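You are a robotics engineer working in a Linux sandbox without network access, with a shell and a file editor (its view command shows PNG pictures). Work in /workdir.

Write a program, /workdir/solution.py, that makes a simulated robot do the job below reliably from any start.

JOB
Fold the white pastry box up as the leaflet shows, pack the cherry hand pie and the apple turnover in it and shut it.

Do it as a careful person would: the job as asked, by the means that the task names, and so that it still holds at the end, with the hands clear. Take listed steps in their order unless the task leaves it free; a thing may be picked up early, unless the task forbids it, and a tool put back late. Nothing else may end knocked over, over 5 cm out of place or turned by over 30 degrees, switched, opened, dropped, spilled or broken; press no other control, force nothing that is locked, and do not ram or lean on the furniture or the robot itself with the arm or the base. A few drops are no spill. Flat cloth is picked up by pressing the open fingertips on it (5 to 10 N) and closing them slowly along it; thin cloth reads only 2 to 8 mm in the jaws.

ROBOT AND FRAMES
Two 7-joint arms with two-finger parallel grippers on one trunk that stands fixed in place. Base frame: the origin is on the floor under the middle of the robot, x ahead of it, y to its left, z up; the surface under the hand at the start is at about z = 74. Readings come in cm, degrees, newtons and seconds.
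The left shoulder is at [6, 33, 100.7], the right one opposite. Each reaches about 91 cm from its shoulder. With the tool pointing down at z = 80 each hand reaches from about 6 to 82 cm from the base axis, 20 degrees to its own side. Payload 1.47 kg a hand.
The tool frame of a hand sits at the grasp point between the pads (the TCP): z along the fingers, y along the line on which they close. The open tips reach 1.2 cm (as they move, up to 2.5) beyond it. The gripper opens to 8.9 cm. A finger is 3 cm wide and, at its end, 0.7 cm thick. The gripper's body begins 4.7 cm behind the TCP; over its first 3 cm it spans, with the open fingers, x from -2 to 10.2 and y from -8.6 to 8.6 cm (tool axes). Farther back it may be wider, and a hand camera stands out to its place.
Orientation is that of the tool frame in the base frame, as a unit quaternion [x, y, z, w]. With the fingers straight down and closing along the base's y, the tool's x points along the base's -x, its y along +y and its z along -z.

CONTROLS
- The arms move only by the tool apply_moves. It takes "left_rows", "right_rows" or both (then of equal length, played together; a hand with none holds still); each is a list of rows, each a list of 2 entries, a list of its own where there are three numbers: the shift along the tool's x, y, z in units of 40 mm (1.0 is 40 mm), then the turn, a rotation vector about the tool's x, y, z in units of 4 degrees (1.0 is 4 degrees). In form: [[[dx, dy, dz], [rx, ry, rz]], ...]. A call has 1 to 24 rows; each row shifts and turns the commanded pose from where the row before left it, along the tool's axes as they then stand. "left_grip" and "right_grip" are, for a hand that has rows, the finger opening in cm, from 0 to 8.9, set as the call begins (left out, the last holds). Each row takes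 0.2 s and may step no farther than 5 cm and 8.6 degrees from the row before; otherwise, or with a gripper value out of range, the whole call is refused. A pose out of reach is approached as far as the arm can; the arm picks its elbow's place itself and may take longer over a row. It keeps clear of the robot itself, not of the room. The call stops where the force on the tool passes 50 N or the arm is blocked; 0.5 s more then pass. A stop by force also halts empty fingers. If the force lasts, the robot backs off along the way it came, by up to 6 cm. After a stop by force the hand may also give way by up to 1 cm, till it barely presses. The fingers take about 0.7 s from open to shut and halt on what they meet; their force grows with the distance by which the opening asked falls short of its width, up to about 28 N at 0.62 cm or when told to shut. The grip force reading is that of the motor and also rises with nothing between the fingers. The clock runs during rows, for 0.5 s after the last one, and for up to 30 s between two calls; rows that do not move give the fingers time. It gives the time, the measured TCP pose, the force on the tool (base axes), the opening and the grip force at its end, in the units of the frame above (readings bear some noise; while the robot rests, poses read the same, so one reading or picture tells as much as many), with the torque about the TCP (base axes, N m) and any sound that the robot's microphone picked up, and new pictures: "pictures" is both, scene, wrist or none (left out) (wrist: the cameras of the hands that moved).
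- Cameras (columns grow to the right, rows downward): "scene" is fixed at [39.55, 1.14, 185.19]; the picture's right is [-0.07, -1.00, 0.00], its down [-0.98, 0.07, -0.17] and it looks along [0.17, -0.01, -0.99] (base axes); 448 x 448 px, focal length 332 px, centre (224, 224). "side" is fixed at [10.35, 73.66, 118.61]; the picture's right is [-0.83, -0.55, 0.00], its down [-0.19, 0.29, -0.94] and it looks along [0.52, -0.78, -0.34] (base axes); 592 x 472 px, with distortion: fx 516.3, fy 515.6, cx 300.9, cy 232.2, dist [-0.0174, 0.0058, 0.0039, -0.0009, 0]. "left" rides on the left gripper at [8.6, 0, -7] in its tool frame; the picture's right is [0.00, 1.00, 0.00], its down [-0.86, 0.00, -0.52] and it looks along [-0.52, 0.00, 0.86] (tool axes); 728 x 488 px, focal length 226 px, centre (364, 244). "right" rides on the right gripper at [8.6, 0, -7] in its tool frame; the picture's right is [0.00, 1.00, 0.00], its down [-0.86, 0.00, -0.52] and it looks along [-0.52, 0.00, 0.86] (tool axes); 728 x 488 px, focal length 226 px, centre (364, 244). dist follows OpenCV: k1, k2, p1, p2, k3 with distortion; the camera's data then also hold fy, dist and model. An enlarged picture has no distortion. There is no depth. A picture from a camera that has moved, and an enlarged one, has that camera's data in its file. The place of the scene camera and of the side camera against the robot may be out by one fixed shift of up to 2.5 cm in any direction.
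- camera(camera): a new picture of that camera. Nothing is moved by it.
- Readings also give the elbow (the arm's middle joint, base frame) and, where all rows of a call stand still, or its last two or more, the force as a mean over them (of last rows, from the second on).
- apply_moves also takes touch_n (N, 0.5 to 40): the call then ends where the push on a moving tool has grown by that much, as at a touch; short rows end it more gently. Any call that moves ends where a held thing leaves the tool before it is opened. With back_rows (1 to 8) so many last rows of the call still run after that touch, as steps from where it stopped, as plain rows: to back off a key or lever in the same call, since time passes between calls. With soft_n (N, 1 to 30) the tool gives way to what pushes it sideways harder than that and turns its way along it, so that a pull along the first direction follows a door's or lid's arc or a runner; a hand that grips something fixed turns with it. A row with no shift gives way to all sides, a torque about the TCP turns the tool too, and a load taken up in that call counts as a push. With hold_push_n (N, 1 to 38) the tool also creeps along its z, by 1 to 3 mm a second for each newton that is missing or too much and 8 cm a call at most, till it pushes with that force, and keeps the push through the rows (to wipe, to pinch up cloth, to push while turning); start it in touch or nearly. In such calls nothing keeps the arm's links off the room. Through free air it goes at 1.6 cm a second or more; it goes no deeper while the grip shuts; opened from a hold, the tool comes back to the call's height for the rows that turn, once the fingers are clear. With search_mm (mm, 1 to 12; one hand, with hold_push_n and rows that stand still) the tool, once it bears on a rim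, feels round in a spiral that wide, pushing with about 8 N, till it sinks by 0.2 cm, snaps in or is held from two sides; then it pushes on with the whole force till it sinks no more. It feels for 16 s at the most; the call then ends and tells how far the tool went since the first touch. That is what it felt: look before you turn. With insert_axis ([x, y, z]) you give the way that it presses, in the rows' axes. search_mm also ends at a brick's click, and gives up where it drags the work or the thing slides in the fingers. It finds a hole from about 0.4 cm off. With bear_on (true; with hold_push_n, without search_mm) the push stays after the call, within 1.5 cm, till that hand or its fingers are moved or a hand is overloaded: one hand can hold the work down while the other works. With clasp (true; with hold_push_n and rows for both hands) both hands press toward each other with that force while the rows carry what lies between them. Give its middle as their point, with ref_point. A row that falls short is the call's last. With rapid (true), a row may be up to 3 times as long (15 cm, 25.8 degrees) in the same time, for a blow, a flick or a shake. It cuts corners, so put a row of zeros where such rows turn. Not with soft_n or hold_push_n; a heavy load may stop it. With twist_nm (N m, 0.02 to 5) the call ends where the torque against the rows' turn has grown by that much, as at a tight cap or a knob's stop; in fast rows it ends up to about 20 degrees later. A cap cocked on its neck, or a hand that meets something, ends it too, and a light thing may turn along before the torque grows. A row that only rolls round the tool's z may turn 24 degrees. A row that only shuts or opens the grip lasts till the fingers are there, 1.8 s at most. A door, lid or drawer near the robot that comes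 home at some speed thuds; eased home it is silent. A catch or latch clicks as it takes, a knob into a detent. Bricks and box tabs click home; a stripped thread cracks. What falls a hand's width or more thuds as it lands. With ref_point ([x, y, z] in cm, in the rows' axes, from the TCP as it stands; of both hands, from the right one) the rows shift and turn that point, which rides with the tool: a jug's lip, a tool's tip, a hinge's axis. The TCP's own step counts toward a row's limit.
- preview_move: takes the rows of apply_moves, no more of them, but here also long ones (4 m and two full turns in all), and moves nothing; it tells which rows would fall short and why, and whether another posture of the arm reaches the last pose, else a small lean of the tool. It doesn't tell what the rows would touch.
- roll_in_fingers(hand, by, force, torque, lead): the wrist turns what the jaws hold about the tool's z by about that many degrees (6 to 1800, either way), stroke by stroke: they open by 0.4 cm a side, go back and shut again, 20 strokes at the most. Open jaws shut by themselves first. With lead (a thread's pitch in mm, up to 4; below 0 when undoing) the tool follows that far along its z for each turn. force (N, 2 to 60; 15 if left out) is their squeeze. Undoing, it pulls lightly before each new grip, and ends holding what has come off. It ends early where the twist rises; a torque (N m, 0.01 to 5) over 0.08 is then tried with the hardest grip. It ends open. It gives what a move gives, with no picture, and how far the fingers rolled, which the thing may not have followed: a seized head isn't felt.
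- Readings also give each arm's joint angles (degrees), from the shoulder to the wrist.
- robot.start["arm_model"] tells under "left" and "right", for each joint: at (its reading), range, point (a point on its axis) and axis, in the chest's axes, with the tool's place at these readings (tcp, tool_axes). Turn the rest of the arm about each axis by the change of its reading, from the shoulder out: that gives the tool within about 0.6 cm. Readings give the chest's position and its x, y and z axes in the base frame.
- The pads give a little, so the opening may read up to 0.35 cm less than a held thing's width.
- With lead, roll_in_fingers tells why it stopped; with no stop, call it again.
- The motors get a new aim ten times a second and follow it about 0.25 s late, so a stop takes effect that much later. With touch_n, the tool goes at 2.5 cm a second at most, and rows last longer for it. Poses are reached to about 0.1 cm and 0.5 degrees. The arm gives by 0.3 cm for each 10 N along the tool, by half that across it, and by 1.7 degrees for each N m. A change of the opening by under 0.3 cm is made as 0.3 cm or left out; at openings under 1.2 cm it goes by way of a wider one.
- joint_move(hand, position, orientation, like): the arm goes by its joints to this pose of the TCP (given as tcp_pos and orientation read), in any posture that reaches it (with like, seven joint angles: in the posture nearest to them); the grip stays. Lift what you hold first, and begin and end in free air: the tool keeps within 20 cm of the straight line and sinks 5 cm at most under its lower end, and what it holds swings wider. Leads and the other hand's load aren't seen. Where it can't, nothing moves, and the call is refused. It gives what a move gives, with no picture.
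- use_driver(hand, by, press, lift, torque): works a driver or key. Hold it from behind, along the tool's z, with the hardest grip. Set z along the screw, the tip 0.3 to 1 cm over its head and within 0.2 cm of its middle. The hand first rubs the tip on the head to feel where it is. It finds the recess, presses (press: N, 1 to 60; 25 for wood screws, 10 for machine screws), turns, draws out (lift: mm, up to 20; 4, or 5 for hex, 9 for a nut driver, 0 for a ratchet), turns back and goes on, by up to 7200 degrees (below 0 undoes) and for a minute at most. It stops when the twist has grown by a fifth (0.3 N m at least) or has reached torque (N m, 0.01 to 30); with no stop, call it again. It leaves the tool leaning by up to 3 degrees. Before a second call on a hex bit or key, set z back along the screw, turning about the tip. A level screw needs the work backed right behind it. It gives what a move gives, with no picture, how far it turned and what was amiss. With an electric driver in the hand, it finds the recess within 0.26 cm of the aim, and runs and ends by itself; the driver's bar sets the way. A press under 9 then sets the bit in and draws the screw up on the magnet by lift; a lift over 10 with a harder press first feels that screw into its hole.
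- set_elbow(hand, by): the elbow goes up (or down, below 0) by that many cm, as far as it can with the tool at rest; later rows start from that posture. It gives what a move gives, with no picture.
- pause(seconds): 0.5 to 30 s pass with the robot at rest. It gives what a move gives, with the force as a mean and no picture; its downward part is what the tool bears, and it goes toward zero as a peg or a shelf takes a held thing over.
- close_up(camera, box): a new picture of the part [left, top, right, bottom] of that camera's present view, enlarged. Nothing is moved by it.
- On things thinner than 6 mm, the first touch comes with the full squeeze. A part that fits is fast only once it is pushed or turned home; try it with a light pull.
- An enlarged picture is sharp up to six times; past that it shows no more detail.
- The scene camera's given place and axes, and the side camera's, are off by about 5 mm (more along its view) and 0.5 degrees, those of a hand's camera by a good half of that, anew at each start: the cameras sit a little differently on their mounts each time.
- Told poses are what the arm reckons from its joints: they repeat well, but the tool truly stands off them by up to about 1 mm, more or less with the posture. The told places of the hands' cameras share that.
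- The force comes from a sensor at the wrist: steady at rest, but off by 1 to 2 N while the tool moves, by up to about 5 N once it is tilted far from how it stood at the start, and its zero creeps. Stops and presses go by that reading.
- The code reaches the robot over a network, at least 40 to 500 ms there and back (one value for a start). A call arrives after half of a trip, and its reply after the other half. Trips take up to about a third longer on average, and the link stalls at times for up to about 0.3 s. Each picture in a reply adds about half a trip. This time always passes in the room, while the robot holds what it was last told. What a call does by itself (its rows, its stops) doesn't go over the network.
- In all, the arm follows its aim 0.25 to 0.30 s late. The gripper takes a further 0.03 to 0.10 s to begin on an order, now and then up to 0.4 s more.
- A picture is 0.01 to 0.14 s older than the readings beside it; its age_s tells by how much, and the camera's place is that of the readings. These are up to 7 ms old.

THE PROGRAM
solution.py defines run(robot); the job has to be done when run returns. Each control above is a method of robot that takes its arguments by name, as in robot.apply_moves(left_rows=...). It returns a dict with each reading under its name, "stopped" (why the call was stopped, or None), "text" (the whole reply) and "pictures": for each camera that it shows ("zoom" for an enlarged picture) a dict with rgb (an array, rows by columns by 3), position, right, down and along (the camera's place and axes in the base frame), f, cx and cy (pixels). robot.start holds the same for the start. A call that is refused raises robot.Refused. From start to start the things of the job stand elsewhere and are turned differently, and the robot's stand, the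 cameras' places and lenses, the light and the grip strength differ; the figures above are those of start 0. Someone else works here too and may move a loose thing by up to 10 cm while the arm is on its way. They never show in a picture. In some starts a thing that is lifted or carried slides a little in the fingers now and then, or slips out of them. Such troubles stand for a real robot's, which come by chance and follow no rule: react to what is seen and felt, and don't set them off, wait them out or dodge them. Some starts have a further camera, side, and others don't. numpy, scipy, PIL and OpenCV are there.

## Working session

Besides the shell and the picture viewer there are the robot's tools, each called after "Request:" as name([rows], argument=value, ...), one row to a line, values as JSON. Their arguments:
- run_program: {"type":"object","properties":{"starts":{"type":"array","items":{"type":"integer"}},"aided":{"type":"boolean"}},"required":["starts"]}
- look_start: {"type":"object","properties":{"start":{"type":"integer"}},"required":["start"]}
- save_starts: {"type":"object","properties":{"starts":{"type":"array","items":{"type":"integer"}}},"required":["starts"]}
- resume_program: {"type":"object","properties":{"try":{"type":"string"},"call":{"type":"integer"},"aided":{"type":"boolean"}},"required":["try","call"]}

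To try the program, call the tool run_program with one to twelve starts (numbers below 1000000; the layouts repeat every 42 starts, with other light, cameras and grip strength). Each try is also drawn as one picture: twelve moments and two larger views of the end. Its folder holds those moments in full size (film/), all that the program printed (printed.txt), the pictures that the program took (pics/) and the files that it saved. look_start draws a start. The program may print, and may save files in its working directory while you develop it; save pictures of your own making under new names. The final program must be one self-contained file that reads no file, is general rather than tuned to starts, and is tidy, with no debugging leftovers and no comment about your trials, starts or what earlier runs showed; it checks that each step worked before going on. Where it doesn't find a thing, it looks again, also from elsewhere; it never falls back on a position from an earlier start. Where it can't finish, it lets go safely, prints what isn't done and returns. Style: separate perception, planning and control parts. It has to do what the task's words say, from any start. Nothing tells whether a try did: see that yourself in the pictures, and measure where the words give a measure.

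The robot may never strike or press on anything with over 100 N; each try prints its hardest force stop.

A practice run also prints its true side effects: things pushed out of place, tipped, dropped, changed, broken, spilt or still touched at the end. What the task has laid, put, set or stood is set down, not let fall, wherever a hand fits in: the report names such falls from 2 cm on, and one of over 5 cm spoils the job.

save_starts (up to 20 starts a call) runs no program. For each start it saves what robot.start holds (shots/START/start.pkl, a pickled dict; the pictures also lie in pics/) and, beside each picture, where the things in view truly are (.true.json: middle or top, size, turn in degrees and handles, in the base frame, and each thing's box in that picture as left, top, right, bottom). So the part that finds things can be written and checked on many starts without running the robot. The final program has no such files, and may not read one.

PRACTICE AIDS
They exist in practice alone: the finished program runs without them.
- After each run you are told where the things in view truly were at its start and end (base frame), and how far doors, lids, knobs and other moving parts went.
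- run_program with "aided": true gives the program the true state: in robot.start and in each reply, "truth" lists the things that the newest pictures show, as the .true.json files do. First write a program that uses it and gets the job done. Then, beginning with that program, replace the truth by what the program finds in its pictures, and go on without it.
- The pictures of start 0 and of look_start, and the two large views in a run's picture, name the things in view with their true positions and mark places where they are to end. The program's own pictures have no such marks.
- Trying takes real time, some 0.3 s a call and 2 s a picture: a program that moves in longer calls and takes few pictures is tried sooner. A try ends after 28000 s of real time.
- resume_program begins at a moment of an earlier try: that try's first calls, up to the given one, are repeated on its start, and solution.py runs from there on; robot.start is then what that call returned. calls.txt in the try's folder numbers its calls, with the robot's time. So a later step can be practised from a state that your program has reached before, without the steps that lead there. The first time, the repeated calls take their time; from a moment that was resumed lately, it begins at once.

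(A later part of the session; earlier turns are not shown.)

View /tmp/ends088.png

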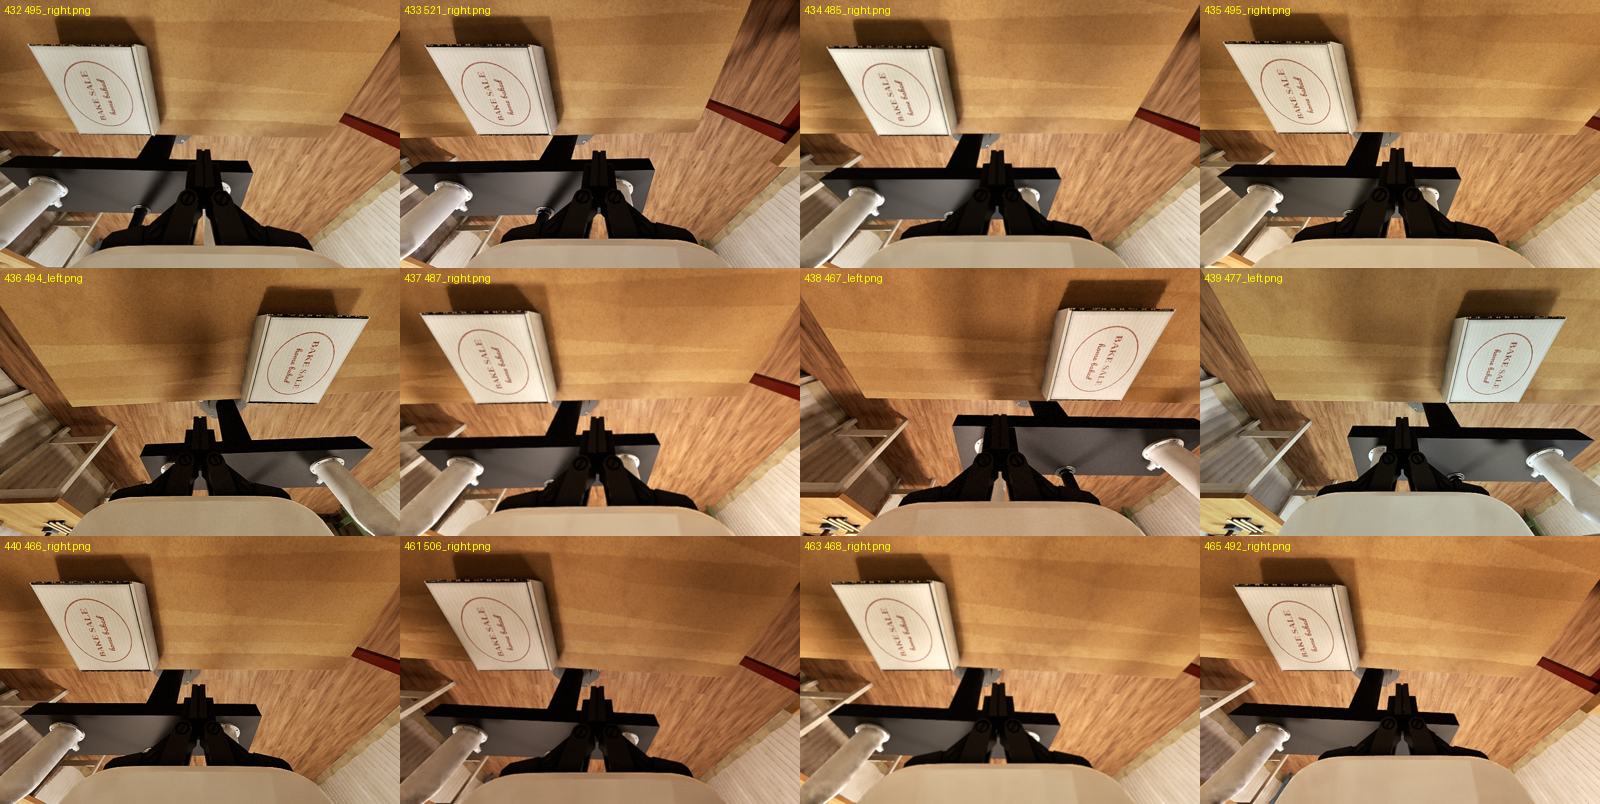

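```bash
cd /workdir; python3 dev/pm.py 088_start433 355 430 /tmp/slip433.png 4; sed -n 385,420p runs/088_start433/calls.txt | tr '\n' ';'
```

```text
385 859.5 s camera;386 859.8 s camera;387 862.3 s apply_moves;388 862.5 s camera;389 862.8 s camera;390 863.1 s camera;391 865.8 s joint_move;392 867.6 s apply_moves;393 867.8 s camera;394 869.6 s apply_moves;395 873.1 s apply_moves;396 874.4 s apply_moves;397 875.5 s apply_moves;398 876.5 s apply_moves;399 877.6 s apply_moves;400 879.5 s apply_moves;401 880.5 s apply_moves;402 882.2 s apply_moves;403 883.1 s apply_moves;404 886.6 s apply_moves;405 888.8 s apply_moves;406 889.9 s apply_moves;407 891.0 s apply_moves;408 892.1 s apply_moves;409 893.2 s apply_moves;410 894.3 s apply_moves;411 895.3 s apply_moves;412 896.6 s apply_moves;413 897.7 s apply_moves;414 897.8 s camera;415 902.9 s apply_moves;416 903.0 s camera;417 903.3 s camera;418 905.9 s apply_moves;419 906.0 s camera;420 906.3 s camera;
```

View /tmp/slip433.png

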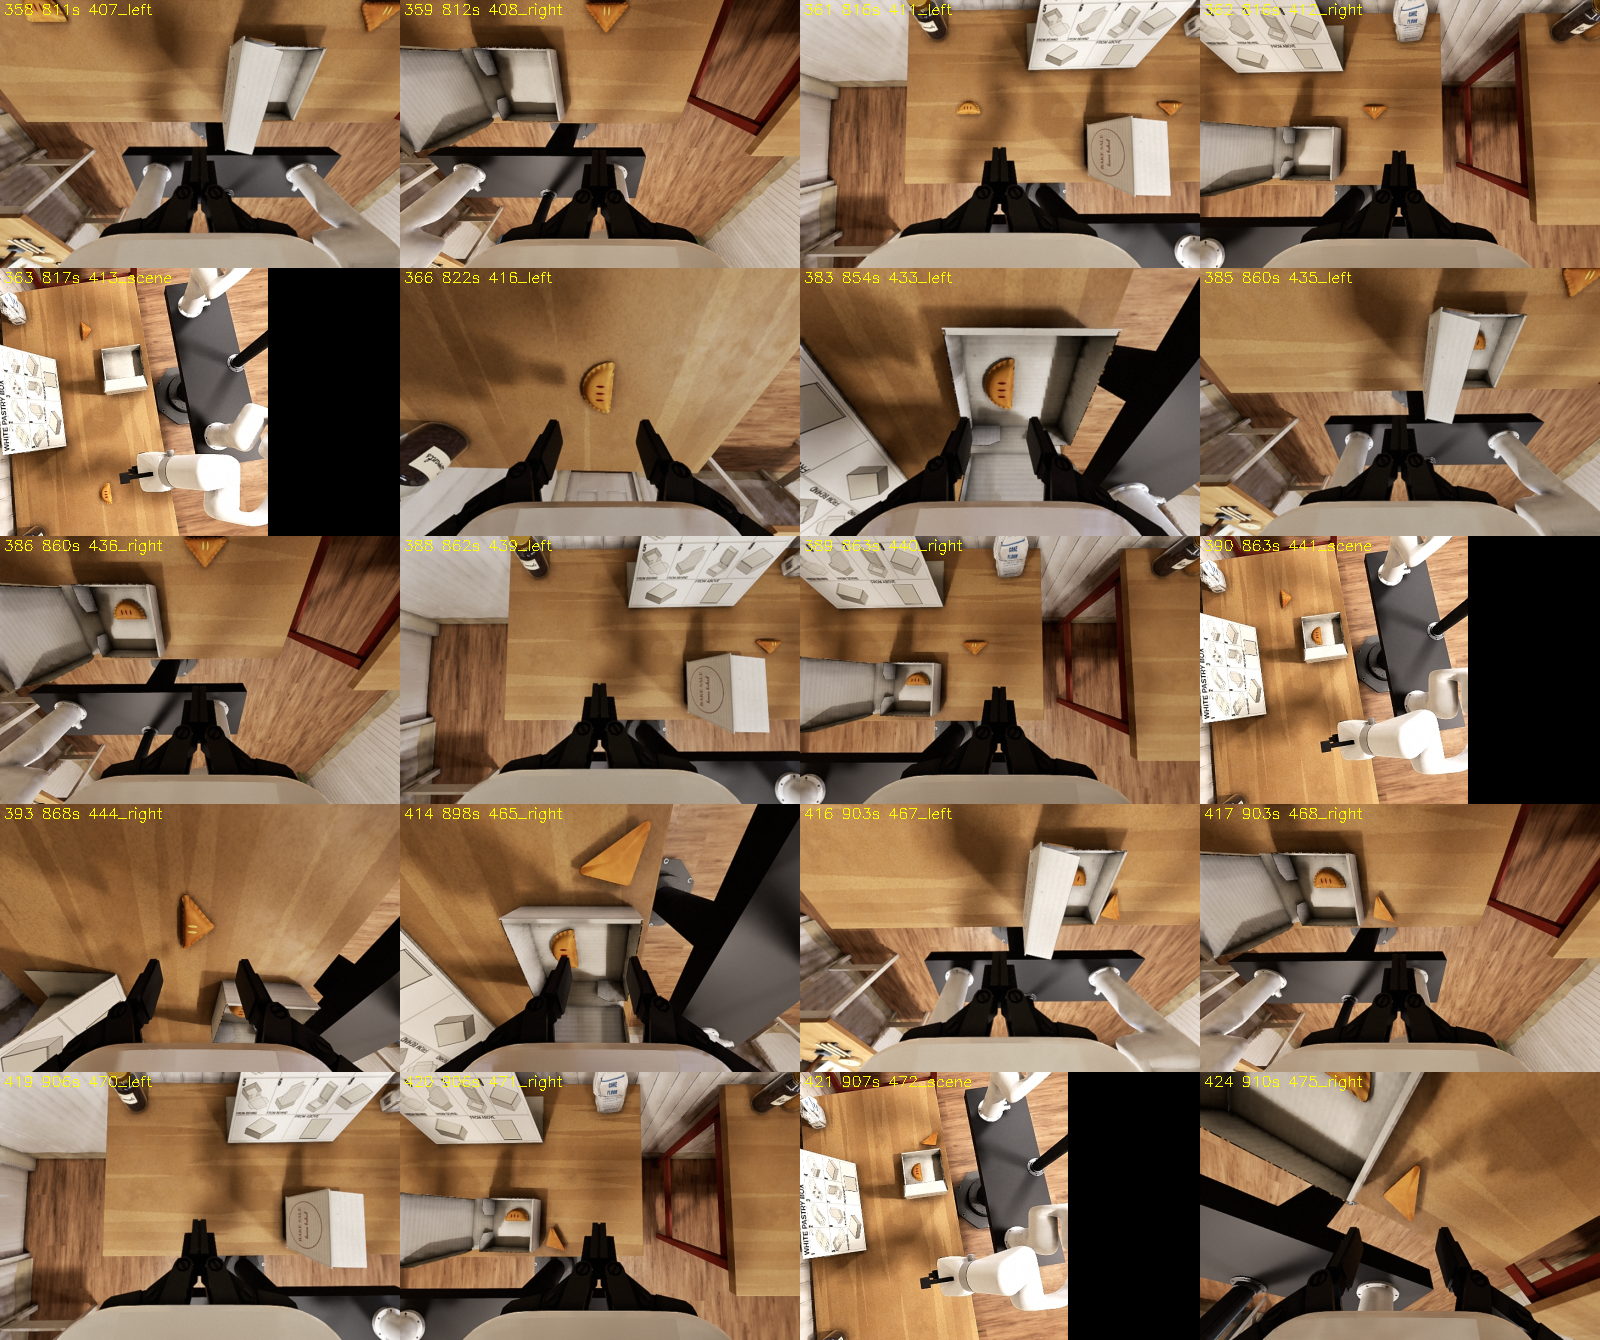

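Request:
run_program(starts=[441,442,443,444,445,446,447,448,449,450,451,452], aided=false)

```text
start 441: the program ran to its end; ended at 893 s after 422 calls; force stops 0; side effects: none; picture: runs/089_start441/film.png
truly, at the start (base frame, cm): white pastry box middle [51.8, 9.0, 74.1], turned 11.0 degrees; cherry hand pie middle [53.9, 52.0, 75.0], turned 125.0 degrees; white pastry box inside top [51.8, 9.1, 74.2], turned 11.0 degrees; apple turnover middle [76.3, -21.7, 75.0], turned 79.0 degrees; white pastry box left front ear middle [42.5, -4.7, 74.1], turned to -0.0 degrees (shut 90.0, open 0.0); white pastry box front wall middle [54.1, -2.5, 74.1], turned to -0.0 degrees (shut 90.0, open 0.0); white pastry box wall top middle [54.7, -5.4, 74.1], turned to -0.0 degrees (shut 90.0, open 0.0); white pastry box inner wall middle [55.2, -8.2, 74.1], turned to -0.0 degrees (shut 90.0, open 0.0); white pastry box left side middle [40.2, 6.7, 74.1], turned to 0.0 degrees (shut 90.0, open 0.0); white pastry box right front ear middle [65.6, -0.2, 74.1], turned to -0.0 degrees (shut 90.0, open 0.0); white pastry box right side middle [63.4, 11.3, 74.1], turned to 0.0 degrees (shut 90.0, open 0.0); white pastry box left back ear middle [38.0, 18.1, 74.1], turned to 0.0 degrees (shut 90.0, open 0.0); white pastry box left lid wing middle [36.6, 29.8, 74.1], turned to 0.0 degrees (shut 90.0, open 0.0); white pastry box back wall middle [49.5, 20.4, 74.1], turned to -0.0 degrees (shut 90.0, open 0.0); white pastry box lid middle [47.3, 31.5, 74.1], turned to 0.0 degrees (shut 90.0, open 0.0); white pastry box lid flap middle [45.2, 42.2, 74.1], turned to 0.0 degrees (shut 90.0, open 0.0)
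truly, at the end (base frame, cm): white pastry box middle [43.9, -6.4, 74.1], turned 0.0 degrees; cherry hand pie middle [47.6, -7.0, 75.2], turned 89.0 degrees; white pastry box inside top [43.9, -6.2, 74.2], turned 0.0 degrees; apple turnover middle [40.4, -6.8, 75.2], turned 89.0 degrees; white pastry box wall top middle [43.8, -15.1, 79.5], turned to 85.7 degrees (shut 90.0, open 0.0); white pastry box back wall middle [44.0, 2.7, 76.8], turned to 87.9 degrees (shut 90.0, open 0.0); white pastry box front wall middle [43.8, -15.3, 76.8], turned to 89.5 degrees (shut 90.0, open 0.0); white pastry box inner wall middle [43.8, -14.8, 76.9], turned to 93.5 degrees (shut 90.0, open 0.0); white pastry box left back ear middle [37.8, 2.4, 76.7], turned to 89.6 degrees (shut 90.0, open 0.0); white pastry box lid flap middle [43.8, -14.5, 76.8], turned to 86.6 degrees (shut 90.0, open 0.0); white pastry box left front ear middle [37.7, -15.1, 76.7], turned to 89.6 degrees (shut 90.0, open 0.0); white pastry box right back ear middle [50.2, 2.3, 76.8], turned to 89.6 degrees (shut 90.0, open 0.0); white pastry box right front ear middle [50.0, -15.2, 76.8], turned to 89.6 degrees (shut 90.0, open 0.0); white pastry box lid middle [43.9, -5.8, 79.3], turned to 93.4 degrees (shut 90.0, open 0.0); white pastry box left lid wing middle [35.3, -6.1, 77.2], turned to 93.5 degrees (shut 90.0, open 0.0); white pastry box left side middle [34.9, -6.3, 76.8], turned to 91.1 degrees (shut 90.0, open 0.0)
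truly, parts that move: white pastry box left front ear turns from 90 (shut) to 0 (open) degrees: -0 at the start, -78.8 to 144.3 on the way, 89.6 at the end; white pastry box front wall turns from 90 (shut) to 0 (open) degrees: -0 at the start, -0 to 90.6 on the way, 89.5 at the end; white pastry box wall top turns from 90 (shut) to 0 (open) degrees: -0 at the start, -0.3 to 88.8 on the way, 85.7 at the end; white pastry box inner wall turns from 90 (shut) to 0 (open) degrees: -0 at the start, -0.8 to 129.8 on the way, 93.5 at the end; white pastry box left side turns from 90 (shut) to 0 (open) degrees: 0 at the start, 0 to 164.6 on the way, 91.1 at the end; white pastry box right front ear turns from 90 (shut) to 0 (open) degrees: -0 at the start, -72.5 to 146.8 on the way, 89.6 at the end; white pastry box right side turns from 90 (shut) to 0 (open) degrees: 0 at the start, 0 to 162.4 on the way, 89.4 at the end; white pastry box left back ear turns from 90 (shut) to 0 (open) degrees: 0 at the start, -82 to 164 on the way, 89.6 at the end
The box is folded, packed and shut.

start 442: the program ran to its end; ended at 1038 s after 444 calls; force stops 0; side effects: none; picture: runs/089_start442/film.png
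truly, at the start (base frame, cm): white pastry box middle [53.7, 0.4, 74.1], turned 35.0 degrees; cherry hand pie middle [65.3, 25.3, 75.0], turned -70.0 degrees; white pastry box inside top [53.6, 0.5, 74.2], turned 35.0 degrees; apple turnover middle [78.8, -39.7, 75.0], turned 118.0 degrees; white pastry box right lid wing middle [49.0, 25.8, 74.1], turned to 0.0 degrees (shut 90.0, open 0.0); white pastry box lid middle [40.3, 19.1, 74.1], turned to -0.0 degrees (shut 90.0, open 0.0); white pastry box right back ear middle [56.5, 16.7, 74.1], turned to 0.0 degrees (shut 90.0, open 0.0); white pastry box back wall middle [46.9, 9.9, 74.1], turned to -0.0 degrees (shut 90.0, open 0.0); white pastry box lid flap middle [34.0, 28.0, 74.1], turned to 0.0 degrees (shut 90.0, open 0.0); white pastry box left lid wing middle [31.2, 13.1, 74.1], turned to 0.0 degrees (shut 90.0, open 0.0); white pastry box right side middle [63.3, 7.3, 74.1], turned to -0.0 degrees (shut 90.0, open 0.0); white pastry box left back ear middle [37.3, 3.0, 74.1], turned to 0.0 degrees (shut 90.0, open 0.0); white pastry box left side middle [44.0, -6.4, 74.1], turned to 0.0 degrees (shut 90.0, open 0.0); white pastry box right front ear middle [70.0, -2.3, 74.1], turned to -0.0 degrees (shut 90.0, open 0.0); white pastry box front wall middle [60.4, -9.1, 74.1], turned to -0.0 degrees (shut 90.0, open 0.0); white pastry box wall top middle [62.1, -11.5, 74.1], turned to -0.0 degrees (shut 90.0, open 0.0)
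truly, at the end (base frame, cm): white pastry box middle [48.5, -2.3, 74.1], turned 0.0 degrees; cherry hand pie middle [52.1, -3.1, 75.2], turned -90.0 degrees; white pastry box inside top [48.5, -2.2, 74.2], turned 0.0 degrees; apple turnover middle [44.8, -2.9, 75.2], turned 90.0 degrees; white pastry box wall top middle [48.5, -11.0, 79.5], turned to 83.6 degrees (shut 90.0, open 0.0); white pastry box back wall middle [48.5, 6.8, 76.8], turned to 87.8 degrees (shut 90.0, open 0.0); white pastry box front wall middle [48.4, -11.3, 76.8], turned to 89.5 degrees (shut 90.0, open 0.0); white pastry box inner wall middle [48.5, -10.8, 76.9], turned to 95.6 degrees (shut 90.0, open 0.0); white pastry box left back ear middle [42.4, 6.5, 76.7], turned to 89.8 degrees (shut 90.0, open 0.0); white pastry box lid flap middle [48.5, -10.4, 76.9], turned to 86.7 degrees (shut 90.0, open 0.0); white pastry box left front ear middle [42.3, -11.0, 76.7], turned to 89.6 degrees (shut 90.0, open 0.0); white pastry box right back ear middle [54.8, 6.4, 76.8], turned to 89.5 degrees (shut 90.0, open 0.0); white pastry box right front ear middle [54.6, -11.1, 76.8], turned to 89.6 degrees (shut 90.0, open 0.0); white pastry box lid middle [48.5, -1.7, 79.3], turned to 93.2 degrees (shut 90.0, open 0.0); white pastry box left lid wing middle [39.9, -2.1, 77.2], turned to 94.3 degrees (shut 90.0, open 0.0); white pastry box left side middle [39.4, -2.3, 76.8], turned to 91.1 degrees (shut 90.0, open 0.0)
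truly, parts that move: white pastry box right lid wing turns from 90 (shut) to 0 (open) degrees: 0 at the start, 0 to 171.3 on the way, 95.1 at the end; white pastry box lid turns from 90 (shut) to 0 (open) degrees: -0 at the start, -4.2 to 93.2 on the way, 93.2 at the end; white pastry box right back ear turns from 90 (shut) to 0 (open) degrees: 0 at the start, -76.2 to 166.8 on the way, 89.5 at the end; white pastry box back wall turns from 90 (shut) to 0 (open) degrees: -0 at the start, -0.3 to 90.5 on the way, 87.8 at the end; white pastry box lid flap turns from 90 (shut) to 0 (open) degrees: 0 at the start, 0 to 110 on the way, 86.7 at the end; white pastry box left lid wing turns from 90 (shut) to 0 (open) degrees: 0 at the start, 0 to 170.5 on the way, 94.3 at the end; white pastry box right side turns from 90 (shut) to 0 (open) degrees: -0 at the start, -0 to 162.7 on the way, 89.4 at the end; white pastry box left back ear turns from 90 (shut) to 0 (open) degrees: 0 at the start, -81 to 165.7 on the way, 89.8 at the end
The box is folded, packed and shut.

start 443: the program ran to its end; ended at 960 s after 436 calls; force stops 0; side effects: none; picture: runs/089_start443/film.png
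truly, at the start (base frame, cm): white pastry box middle [58.0, 1.9, 74.1], turned 160.0 degrees; cherry hand pie middle [77.1, 39.7, 75.0], turned 169.0 degrees; white pastry box inside top [58.0, 1.8, 74.2], turned 160.0 degrees; apple turnover middle [80.9, -23.5, 75.0], turned 87.0 degrees
truly, at the end (base frame, cm): white pastry box middle [52.1, -2.2, 74.1], turned 176.0 degrees; cherry hand pie middle [48.6, -1.1, 75.2], turned -94.0 degrees; white pastry box inside top [52.1, -2.3, 74.2], turned 176.0 degrees; apple turnover middle [55.9, -1.6, 75.2], turned 87.0 degrees; white pastry box wall top middle [52.7, 6.5, 79.5], turned to 86.0 degrees (shut 90.0, open 0.0); white pastry box back wall middle [51.4, -11.3, 76.8], turned to 87.8 degrees (shut 90.0, open 0.0); white pastry box front wall middle [52.8, 6.7, 76.8], turned to 89.5 degrees (shut 90.0, open 0.0); white pastry box right back ear middle [45.2, -10.5, 76.8], turned to 89.6 degrees (shut 90.0, open 0.0); white pastry box inner wall middle [52.7, 6.2, 76.9], turned to 93.2 degrees (shut 90.0, open 0.0); white pastry box lid flap middle [52.7, 5.9, 77.0], turned to 87.1 degrees (shut 90.0, open 0.0); white pastry box right front ear middle [46.6, 7.0, 76.8], turned to 89.6 degrees (shut 90.0, open 0.0); white pastry box left back ear middle [57.7, -11.4, 76.8], turned to 89.6 degrees (shut 90.0, open 0.0); white pastry box left front ear middle [58.9, 6.0, 76.8], turned to 89.6 degrees (shut 90.0, open 0.0); white pastry box lid middle [52.0, -2.8, 79.4], turned to 92.8 degrees (shut 90.0, open 0.0); white pastry box right lid wing middle [43.5, -1.8, 77.3], turned to 95.0 degrees (shut 90.0, open 0.0); white pastry box right side middle [43.0, -1.5, 76.8], turned to 89.3 degrees (shut 90.0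, open 0.0)
truly, parts that move: white pastry box lid flap turns from 90 (shut) to 0 (open) degrees: 0 at the start, 0 to 109.7 on the way, 87.1 at the end; white pastry box lid turns from 90 (shut) to 0 (open) degrees: 0 at the start, -2.1 to 92.8 on the way, 92.8 at the end; white pastry box right lid wing turns from 90 (shut) to 0 (open) degrees: 0 at the start, 0 to 172 on the way, 95 at the end; white pastry box right front ear turns from 90 (shut) to 0 (open) degrees: -0 at the start, -77.2 to 146.3 on the way, 89.6 at the end; white pastry box left lid wing turns from 90 (shut) to 0 (open) degrees: 0 at the start, 0 to 170.3 on the way, 93.8 at the end; white pastry box back wall turns from 90 (shut) to 0 (open) degrees: -0 at the start, -1.2 to 90.5 on the way, 87.8 at the end; white pastry box inner wall turns from 90 (shut) to 0 (open) degrees: -0 at the start, -0 to 137.1 on the way, 93.2 at the end; white pastry box wall top turns from 90 (shut) to 0 (open) degrees: -0 at the start, -0.1 to 88.8 on the way, 86 at the end
The box is folded, packed and shut.

start 444: the program ran to its end; ended at 931 s after 424 calls; force stops 0; side effects: none; picture: runs/089_start444/film.png
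truly, at the start (base frame, cm): white pastry box middle [47.5, 4.6, 74.1], turned 148.0 degrees; cherry hand pie middle [61.2, 52.6, 75.0], turned 39.0 degrees; white pastry box inside top [47.5, 4.5, 74.2], turned 148.0 degrees; apple turnover middle [62.5, -36.5, 75.0], turned 148.0 degrees; white pastry box inner wall middle [56.9, 19.3, 74.1], turned to -0.0 degrees (shut 90.0, open 0.0); white pastry box left back ear middle [51.3, -11.5, 74.1], turned to 0.0 degrees (shut 90.0, open 0.0); white pastry box left lid wing middle [44.2, -21.0, 74.1], turned to 0.0 degrees (shut 90.0, open 0.0); white pastry box wall top middle [55.4, 16.9, 74.1], turned to -0.0 degrees (shut 90.0, open 0.0); white pastry box right front ear middle [43.8, 20.7, 74.1], turned to -0.0 degrees (shut 90.0, open 0.0); white pastry box front wall middle [53.8, 14.4, 74.1], turned to -0.0 degrees (shut 90.0, open 0.0); white pastry box left side middle [57.5, -1.8, 74.1], turned to -0.0 degrees (shut 90.0, open 0.0); white pastry box left front ear middle [63.7, 8.1, 74.1], turned to -0.0 degrees (shut 90.0, open 0.0); white pastry box back wall middle [41.3, -5.3, 74.1], turned to -0.0 degrees (shut 90.0, open 0.0); white pastry box lid middle [35.2, -14.8, 74.1], turned to 0.0 degrees (shut 90.0, open 0.0); leaflet middle [79.6, 4.4, 87.3], turned -96.0 degrees; white pastry box right side middle [37.6, 10.9, 74.1], turned to 0.0 degrees (shut 90.0, open 0.0)
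truly, at the end (base frame, cm): white pastry box middle [38.7, 10.1, 74.1], turned 180.0 degrees; cherry hand pie middle [35.4, 10.6, 75.2], turned 90.0 degrees; white pastry box inside top [38.7, 9.9, 74.2], turned 180.0 degrees; apple turnover middle [42.4, 10.2, 75.2], turned -91.0 degrees; white pastry box wall top middle [38.7, 18.8, 79.5], turned to 84.1 degrees (shut 90.0, open 0.0); white pastry box back wall middle [38.7, 1.0, 76.8], turned to 87.9 degrees (shut 90.0, open 0.0); white pastry box front wall middle [38.7, 19.0, 76.8], turned to 89.5 degrees (shut 90.0, open 0.0); white pastry box inner wall middle [38.7, 18.5, 76.9], turned to 95.1 degrees (shut 90.0, open 0.0); white pastry box right back ear middle [32.6, 1.3, 76.7], turned to 89.6 degrees (shut 90.0, open 0.0); white pastry box lid flap middle [38.7, 18.2, 76.8], turned to 86.6 degrees (shut 90.0, open 0.0); white pastry box right front ear middle [32.6, 18.8, 76.7], turned to 89.6 degrees (shut 90.0, open 0.0); white pastry box left back ear middle [45.0, 1.3, 76.8], turned to 89.6 degrees (shut 90.0, open 0.0); white pastry box left front ear middle [44.9, 18.8, 76.8], turned to 89.6 degrees (shut 90.0, open 0.0); white pastry box lid middle [38.7, 9.5, 79.3], turned to 93.4 degrees (shut 90.0, open 0.0); white pastry box right lid wing middle [30.1, 9.8, 77.2], turned to 94.6 degrees (shut 90.0, open 0.0); white pastry box right side middle [29.7, 10.1, 76.8], turned to 91.3 degrees (shut 90.0, open 0.0)
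truly, parts that move: white pastry box inner wall turns from 90 (shut) to 0 (open) degrees: -0 at the start, -0.5 to 133.9 on the way, 95.1 at the end; white pastry box left back ear turns from 90 (shut) to 0 (open) degrees: 0 at the start, -76 to 167.3 on the way, 89.6 at the end; white pastry box left lid wing turns from 90 (shut) to 0 (open) degrees: 0 at the start, 0 to 170.1 on the way, 93.8 at the end; white pastry box wall top turns from 90 (shut) to 0 (open) degrees: -0 at the start, -0.3 to 88.2 on the way, 84.1 at the end; white pastry box right front ear turns from 90 (shut) to 0 (open) degrees: -0 at the start, -79.4 to 144.6 on the way, 89.6 at the end; white pastry box front wall turns from 90 (shut) to 0 (open) degrees: -0 at the start, -0 to 90.5 on the way, 89.5 at the end; white pastry box left side turns from 90 (shut) to 0 (open) degrees: -0 at the start, -0 to 162.7 on the way, 89.4 at the end; white pastry box left front ear turns from 90 (shut) to 0 (open) degrees: -0 at the start, -73.3 to 147 on the way, 89.6 at the end
The box is folded, packed and shut.

start 445: the program ran to its end; ended at 910 s after 424 calls; force stops 0; side effects: none; picture: runs/089_start445/film.png
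truly, at the start (base frame, cm): white pastry box middle [59.6, -3.1, 74.1], turned -8.0 degrees; cherry hand pie middle [64.2, 44.4, 75.0], turned -177.0 degrees; white pastry box inside top [59.6, -3.0, 74.2], turned -8.0 degrees; apple turnover middle [80.3, -39.5, 75.0], turned 40.0 degrees
truly, at the end (base frame, cm): white pastry box middle [51.9, 2.4, 74.1], turned 5.0 degrees; cherry hand pie middle [55.4, 1.8, 75.2], turned 95.0 degrees; white pastry box inside top [51.9, 2.5, 74.2], turned 5.0 degrees; apple turnover middle [48.3, 1.7, 75.2], turned 93.0 degrees; white pastry box wall top middle [52.6, -6.3, 79.5], turned to 85.6 degrees (shut 90.0, open 0.0); white pastry box back wall middle [51.1, 11.5, 76.8], turned to 87.9 degrees (shut 90.0, open 0.0); white pastry box front wall middle [52.7, -6.5, 76.8], turned to 89.5 degrees (shut 90.0, open 0.0); white pastry box left back ear middle [44.9, 10.6, 76.8], turned to 89.6 degrees (shut 90.0, open 0.0); white pastry box inner wall middle [52.6, -6.0, 76.9], turned to 93.7 degrees (shut 90.0, open 0.0); white pastry box lid flap middle [52.6, -5.7, 76.8], turned to 86.4 degrees (shut 90.0, open 0.0); white pastry box left front ear middle [46.5, -6.8, 76.8], turned to 89.6 degrees (shut 90.0, open 0.0); white pastry box right back ear middle [57.4, 11.7, 76.8], turned to 89.6 degrees (shut 90.0, open 0.0); white pastry box right front ear middle [58.8, -5.8, 76.8], turned to 89.6 degrees (shut 90.0, open 0.0); white pastry box lid middle [51.9, 3.0, 79.3], turned to 93.5 degrees (shut 90.0, open 0.0); white pastry box left lid wing middle [43.3, 1.9, 77.1], turned to 94.6 degrees (shut 90.0, open 0.0); white pastry box left side middle [42.8, 1.7, 76.8], turned to 89.4 degrees (shut 90.0, open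 0.0)
truly, parts that move: white pastry box left lid wing turns from 90 (shut) to 0 (open) degrees: 0 at the start, 0 to 171.7 on the way, 94.6 at the end; white pastry box inner wall turns from 90 (shut) to 0 (open) degrees: -0 at the start, -1.1 to 131.9 on the way, 93.7 at the end; white pastry box left front ear turns from 90 (shut) to 0 (open) degrees: -0 at the start, -77.1 to 145.4 on the way, 89.6 at the end; white pastry box wall top turns from 90 (shut) to 0 (open) degrees: -0 at the start, -0.6 to 88.4 on the way, 85.6 at the end; white pastry box lid flap turns from 90 (shut) to 0 (open) degrees: 0 at the start, 0 to 110.3 on the way, 86.4 at the end; white pastry box front wall turns from 90 (shut) to 0 (open) degrees: -0 at the start, -0 to 90.5 on the way, 89.5 at the end; white pastry box lid turns from 90 (shut) to 0 (open) degrees: 0 at the start, -2.1 to 93.5 on the way, 93.5 at the end; white pastry box left back ear turns from 90 (shut) to 0 (open) degrees: 0 at the start, -80.8 to 164.4 on the way, 89.6 at the end
The box is folded, packed and shut.

start 446: the program ran to its end; ended at 946 s after 426 calls; force stops 0; side effects: none; picture: runs/089_start446/film.png
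truly, at the start (base frame, cm): white pastry box middle [60.2, -5.8, 74.1], turned -17.0 degrees; cherry hand pie middle [73.5, 38.0, 75.0], turned -156.0 degrees; white pastry box inside top [60.2, -5.7, 74.2], turned -17.0 degrees; apple turnover middle [80.3, -48.1, 75.0], turned -108.0 degrees; white pastry box left back ear middle [52.3, 8.7, 74.1], turned to 0.0 degrees (shut 90.0, open 0.0); white pastry box left lid wing middle [56.6, 19.7, 74.1], turned to 0.0 degrees (shut 90.0, open 0.0); white pastry box left side middle [48.9, -2.4, 74.1], turned to 0.0 degrees (shut 90.0, open 0.0); white pastry box back wall middle [63.6, 5.4, 74.1], turned to -0.0 degrees (shut 90.0, open 0.0); white pastry box lid middle [66.9, 16.2, 74.1], turned to 0.0 degrees (shut 90.0, open 0.0); white pastry box lid flap middle [70.1, 26.6, 74.1], turned to 0.0 degrees (shut 90.0, open 0.0); white pastry box left front ear middle [45.6, -13.5, 74.1], turned to -0.0 degrees (shut 90.0, open 0.0)
truly, at the end (base frame, cm): white pastry box middle [52.1, 2.6, 74.1], turned 4.0 degrees; cherry hand pie middle [55.7, 2.0, 75.2], turned 94.0 degrees; white pastry box inside top [52.1, 2.8, 74.2], turned 4.0 degrees; apple turnover middle [48.5, 1.7, 75.2], turned -85.0 degrees; white pastry box wall top middle [52.8, -6.1, 79.5], turned to 85.5 degrees (shut 90.0, open 0.0); white pastry box back wall middle [51.4, 11.7, 76.8], turned to 87.8 degrees (shut 90.0, open 0.0); white pastry box front wall middle [52.8, -6.3, 76.8], turned to 89.5 degrees (shut 90.0, open 0.0); white pastry box inner wall middle [52.8, -5.8, 76.9], turned to 93.8 degrees (shut 90.0, open 0.0); white pastry box left back ear middle [45.2, 10.9, 76.8], turned to 89.6 degrees (shut 90.0, open 0.0);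 white pastry box lid flap middle [52.7, -5.5, 76.9], turned to 86.9 degrees (shut 90.0, open 0.0); white pastry box left front ear middle [46.6, -6.5, 76.8], turned to 89.6 degrees (shut 90.0, open 0.0); white pastry box right back ear middle [57.7, 11.8, 76.8], turned to 89.6 degrees (shut 90.0, open 0.0); white pastry box right front ear middle [59.0, -5.6, 76.8], turned to 89.6 degrees (shut 90.0, open 0.0); white pastry box lid middle [52.1, 3.2, 79.4], turned to 93.0 degrees (shut 90.0, open 0.0); white pastry box left lid wing middle [43.5, 2.2, 77.2], turned to 93.7 degrees (shut 90.0, open 0.0); white pastry box left side middle [43.0, 1.9, 76.8], turned to 89.4 degrees (shut 90.0, open 0.0)
truly, parts that move: white pastry box left back ear turns from 90 (shut) to 0 (open) degrees: 0 at the start, -78.7 to 166 on the way, 89.6 at the end; white pastry box left lid wing turns from 90 (shut) to 0 (open) degrees: 0 at the start, 0 to 169.9 on the way, 93.7 at the end; white pastry box left side turns from 90 (shut) to 0 (open) degrees: 0 at the start, 0 to 163.4 on the way, 89.4 at the end; white pastry box back wall turns from 90 (shut) to 0 (open) degrees: -0 at the start, -0 to 90.5 on the way, 87.8 at the end; white pastry box lid turns from 90 (shut) to 0 (open) degrees: 0 at the start, -2.1 to 93 on the way, 93 at the end; white pastry box lid flap turns from 90 (shut) to 0 (open) degrees: 0 at the start, 0 to 109.7 on the way, 86.9 at the end; white pastry box left front ear turns from 90 (shut) to 0 (open) degrees: -0 at the start, -75.4 to 148.4 on the way, 89.6 at the end; white pastry box inner wall turns from 90 (shut) to 0 (open) degrees: -0 at the start, -0 to 136.2 on the way, 93.8 at the end
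The box is folded, packed and shut.

start 447: the program ran to its end; ended at 992 s after 428 calls; force stops 0; side effects: none; picture: runs/089_start447/film.png
truly, at the start (base frame, cm): white pastry box middle [51.7, 2.4, 74.1], turned -6.0 degrees; cherry hand pie middle [69.3, 54.6, 75.0], turned -72.0 degrees; white pastry box inside top [51.7, 2.5, 74.2], turned -6.0 degrees; apple turnover middle [60.2, -40.2, 75.0], turned -79.0 degrees; white pastry box left front ear middle [38.7, -7.9, 74.1], turned to -0.0 degrees (shut 90.0, open 0.0); white pastry box wall top middle [50.1, -12.2, 74.1], turned to -0.0 degrees (shut 90.0, open 0.0); white pastry box front wall middle [50.4, -9.2, 74.1], turned to -0.0 degrees (shut 90.0, open 0.0); white pastry box inner wall middle [49.8, -15.0, 74.1], turned to -0.0 degrees (shut 90.0, open 0.0); white pastry box left side middle [39.9, 3.7, 74.1], turned to 0.0 degrees (shut 90.0, open 0.0); white pastry box right front ear middle [62.1, -10.5, 74.1], turned to -0.0 degrees (shut 90.0, open 0.0); white pastry box left back ear middle [41.3, 15.2, 74.1], turned to 0.0 degrees (shut 90.0, open 0.0); white pastry box right side middle [63.4, 1.1, 74.1], turned to 0.0 degrees (shut 90.0, open 0.0); white pastry box back wall middle [53.0, 14.0, 74.1], turned to -0.0 degrees (shut 90.0, open 0.0); white pastry box lid flap middle [55.4, 36.0, 74.1], turned to 0.0 degrees (shut 90.0, open 0.0)
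truly, at the end (base frame, cm): white pastry box middle [43.9, -5.9, 74.1], turned 0.0 degrees; cherry hand pie middle [47.4, -6.3, 75.2], turned 91.0 degrees; white pastry box inside top [43.9, -5.8, 74.2], turned 0.0 degrees; apple turnover middle [40.2, -6.7, 75.2], turned -89.0 degrees; white pastry box wall top middle [43.9, -14.6, 79.5], turned to 85.8 degrees (shut 90.0, open 0.0); white pastry box back wall middle [43.9, 3.2, 76.8], turned to 87.9 degrees (shut 90.0, open 0.0); white pastry box front wall middle [43.9, -14.9, 76.8], turned to 89.5 degrees (shut 90.0, open 0.0); white pastry box inner wall middle [43.9, -14.3, 76.9], turned to 93.4 degrees (shut 90.0, open 0.0); white pastry box left back ear middle [37.7, 2.8, 76.7], turned to 90.0 degrees (shut 90.0, open 0.0); white pastry box lid flap middle [43.9, -14.0, 76.8], turned to 86.6 degrees (shut 90.0, open 0.0); white pastry box left front ear middle [37.8, -14.6, 76.7], turned to 89.6 degrees (shut 90.0, open 0.0); white pastry box right back ear middle [50.1, 2.9, 76.8], turned to 89.5 degrees (shut 90.0, open 0.0); white pastry box right front ear middle [50.1, -14.6, 76.8], turned to 89.6 degrees (shut 90.0, open 0.0); white pastry box lid middle [43.9, -5.3, 79.3], turned to 93.3 degrees (shut 90.0, open 0.0); white pastry box left lid wing middle [35.3, -5.7, 77.2], turned to 93.8 degrees (shut 90.0, open 0.0); white pastry box left side middle [34.9, -5.9, 76.8], turned to 91.2 degrees (shut 90.0, open 0.0)
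truly, parts that move: white pastry box left front ear turns from 90 (shut) to 0 (open) degrees: -0 at the start, -77.9 to 148.6 on the way, 89.6 at the end; white pastry box wall top turns from 90 (shut) to 0 (open) degrees: -0 at the start, -0.1 to 89.5 on the way, 85.8 at the end; white pastry box front wall turns from 90 (shut) to 0 (open) degrees: -0 at the start, -0 to 90.5 on the way, 89.5 at the end; white pastry box inner wall turns from 90 (shut) to 0 (open) degrees: -0 at the start, -0.2 to 140.2 on the way, 93.4 at the end; white pastry box left side turns from 90 (shut) to 0 (open) degrees: 0 at the start, 0 to 164.3 on the way, 91.2 at the end; white pastry box right front ear turns from 90 (shut) to 0 (open) degrees: -0 at the start, -73.5 to 144.9 on the way, 89.6 at the end; white pastry box left back ear turns from 90 (shut) to 0 (open) degrees: 0 at the start, -82 to 168 on the way, 90 at the end; white pastry box right side turns from 90 (shut) to 0 (open) degrees: 0 at the start, 0 to 162.7 on the way, 90.1 at the end
The box is folded, packed and shut.

start 448: the program ran to its end; ended at 1044 s after 424 calls; force stops 0; side effects: none; picture: runs/089_start448/film.png
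truly, at the start (base frame, cm): white pastry box middle [51.3, -0.3, 74.1], turned 0.0 degrees; cherry hand pie middle [71.6, 33.6, 75.0], turned -9.0 degrees; white pastry box inside top [51.3, -0.2, 74.2], turned 0.0 degrees; apple turnover middle [63.1, -32.4, 75.0], turned 146.0 degrees; white pastry box inner wall middle [51.2, -17.8, 74.1], turned to -0.0 degrees (shut 90.0, open 0.0); white pastry box wall top middle [51.2, -14.9, 74.1], turned to -0.0 degrees (shut 90.0, open 0.0); white pastry box front wall middle [51.2, -12.0, 74.1], turned to -0.0 degrees (shut 90.0, open 0.0); white pastry box right front ear middle [63.0, -12.1, 74.1], turned to -0.0 degrees (shut 90.0, open 0.0); white pastry box left front ear middle [39.4, -11.9, 74.1], turned to -0.0 degrees (shut 90.0, open 0.0); white pastry box right side middle [63.1, -0.4, 74.1], turned to 0.0 degrees (shut 90.0, open 0.0); white pastry box left side middle [39.5, -0.2, 74.1], turned to 0.0 degrees (shut 90.0, open 0.0); white pastry box lid flap middle [51.6, 33.5, 74.1], turned to 0.0 degrees (shut 90.0, open 0.0); leaflet middle [80.8, 4.4, 87.3], turned -87.0 degrees; cake flour bag middle [87.4, -46.7, 82.5], turned -83.0 degrees
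truly, at the end (base frame, cm): white pastry box middle [39.0, -9.9, 74.1], turned -1.0 degrees; cherry hand pie middle [42.5, -10.5, 75.2], turned -90.0 degrees; white pastry box inside top [39.0, -9.8, 74.2], turned -1.0 degrees; apple turnover middle [35.4, -10.6, 75.2], turned 90.0 degrees; white pastry box wall top middle [38.9, -18.7, 79.5], turned to 86.0 degrees (shut 90.0, open 0.0); white pastry box back wall middle [39.1, -0.9, 76.8], turned to 87.9 degrees (shut 90.0, open 0.0); white pastry box front wall middle [38.9, -18.9, 76.8], turned to 89.5 degrees (shut 90.0, open 0.0); white pastry box inner wall middle [38.9, -18.4, 76.9], turned to 93.2 degrees (shut 90.0, open 0.0); white pastry box left back ear middle [32.9, -1.2, 76.7], turned to 90.7 degrees (shut 90.0, open 0.0); white pastry box lid flap middle [38.9, -18.1, 76.7], turned to 86.3 degrees (shut 90.0, open 0.0); white pastry box left front ear middle [32.8, -18.6, 76.7], turned to 89.6 degrees (shut 90.0, open 0.0); white pastry box right back ear middle [45.2, -1.3, 76.7], turned to 90.1 degrees (shut 90.0, open 0.0); white pastry box right front ear middle [45.0, -18.7, 76.7], turned to 89.6 degrees (shut 90.0, open 0.0); white pastry box lid middle [39.0, -9.4, 79.3], turned to 93.6 degrees (shut 90.0, open 0.0); white pastry box left lid wing middle [30.4, -9.6, 77.1], turned to 94.8 degrees (shut 90.0, open 0.0); white pastry box left side middle [30.0, -9.8, 76.8], turned to 91.3 degrees (shut 90.0, open 0.0)
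truly, parts that move: white pastry box inner wall turns from 90 (shut) to 0 (open) degrees: -0 at the start, -0.9 to 141.6 on the way, 93.2 at the end; white pastry box wall top turns from 90 (shut) to 0 (open) degrees: -0 at the start, -0.5 to 89.4 on the way, 86 at the end; white pastry box front wall turns from 90 (shut) to 0 (open) degrees: -0 at the start, -0 to 90.5 on the way, 89.5 at the end; white pastry box right front ear turns from 90 (shut) to 0 (open) degrees: -0 at the start, -74.3 to 147.4 on the way, 89.6 at the end; white pastry box left front ear turns from 90 (shut) to 0 (open) degrees: -0 at the start, -78.9 to 150.3 on the way, 89.6 at the end; white pastry box right side turns from 90 (shut) to 0 (open) degrees: 0 at the start, 0 to 163 on the way, 91.1 at the end; white pastry box left side turns from 90 (shut) to 0 (open) degrees: 0 at the start, 0 to 164.7 on the way, 91.3 at the end; white pastry box lid flap turns from 90 (shut) to 0 (open) degrees: 0 at the start, 0 to 110 on the way, 86.3 at the end
The box is folded, packed and shut.

start 449: the program ran to its end; ended at 1105 s after 465 calls; force stops 0; side effects: none; picture: runs/089_start449/film.png
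truly, at the start (base frame, cm): white pastry box middle [49.4, 2.3, 74.1], turned 6.0 degrees; cherry hand pie middle [55.8, 51.1, 75.0], turned -66.0 degrees; white pastry box inside top [49.4, 2.4, 74.2], turned 6.0 degrees; apple turnover middle [36.1, -27.0, 75.0], turned -151.0 degrees; white pastry box left front ear middle [39.0, -10.6, 74.1], turned to -0.0 degrees (shut 90.0, open 0.0); white pastry box wall top middle [51.0, -12.3, 74.1], turned to -0.0 degrees (shut 90.0, open 0.0); white pastry box front wall middle [50.7, -9.3, 74.1], turned to -0.0 degrees (shut 90.0, open 0.0); white pastry box inner wall middle [51.3, -15.1, 74.1], turned to -0.0 degrees (shut 90.0, open 0.0); white pastry box left side middle [37.7, 0.9, 74.1], turned to 0.0 degrees (shut 90.0, open 0.0); white pastry box right front ear middle [62.4, -8.0, 74.1], turned to -0.0 degrees (shut 90.0, open 0.0); white pastry box right side middle [61.1, 3.6, 74.1], turned to 0.0 degrees (shut 90.0, open 0.0); white pastry box left back ear middle [36.4, 12.5, 74.1], turned to 0.0 degrees (shut 90.0, open 0.0); white pastry box back wall middle [48.1, 13.9, 74.1], turned to -0.0 degrees (shut 90.0, open 0.0); white pastry box lid flap middle [45.6, 35.9, 74.1], turned to 0.0 degrees (shut 90.0, open 0.0); white pastry box right back ear middle [59.8, 15.1, 74.1], turned to 0.0 degrees (shut 90.0, open 0.0)
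truly, at the end (base frame, cm): white pastry box middle [39.1, -9.9, 74.1], turned -1.0 degrees; cherry hand pie middle [42.6, -10.5, 75.2], turned -90.0 degrees; white pastry box inside top [39.1, -9.8, 74.2], turned -1.0 degrees; apple turnover middle [35.3, -10.6, 75.2], turned -90.0 degrees; white pastry box wall top middle [39.0, -18.6, 79.5], turned to 85.1 degrees (shut 90.0, open 0.0); white pastry box back wall middle [39.2, -0.8, 76.8], turned to 87.9 degrees (shut 90.0, open 0.0); white pastry box front wall middle [39.0, -18.9, 76.8], turned to 89.5 degrees (shut 90.0, open 0.0); white pastry box inner wall middle [39.0, -18.4, 76.9], turned to 94.1 degrees (shut 90.0, open 0.0); white pastry box left back ear middle [33.0, -1.1, 76.7], turned to 91.0 degrees (shut 90.0, open 0.0); white pastry box lid flap middle [39.0, -18.0, 76.7], turned to 86.2 degrees (shut 90.0, open 0.0); white pastry box left front ear middle [32.8, -18.6, 76.7], turned to 89.6 degrees (shut 90.0, open 0.0); white pastry box right back ear middle [45.3, -1.3, 76.7], turned to 90.6 degrees (shut 90.0, open 0.0); white pastry box right front ear middle [45.1, -18.7, 76.7], turned to 89.6 degrees (shut 90.0, open 0.0); white pastry box lid middle [39.1, -9.3, 79.3], turned to 93.7 degrees (shut 90.0, open 0.0); white pastry box left lid wing middle [30.5, -9.6, 77.1], turned to 95.2 degrees (shut 90.0, open 0.0); white pastry box left side middle [30.0, -9.8, 76.8], turned to 91.3 degrees (shut 90.0, open 0.0)
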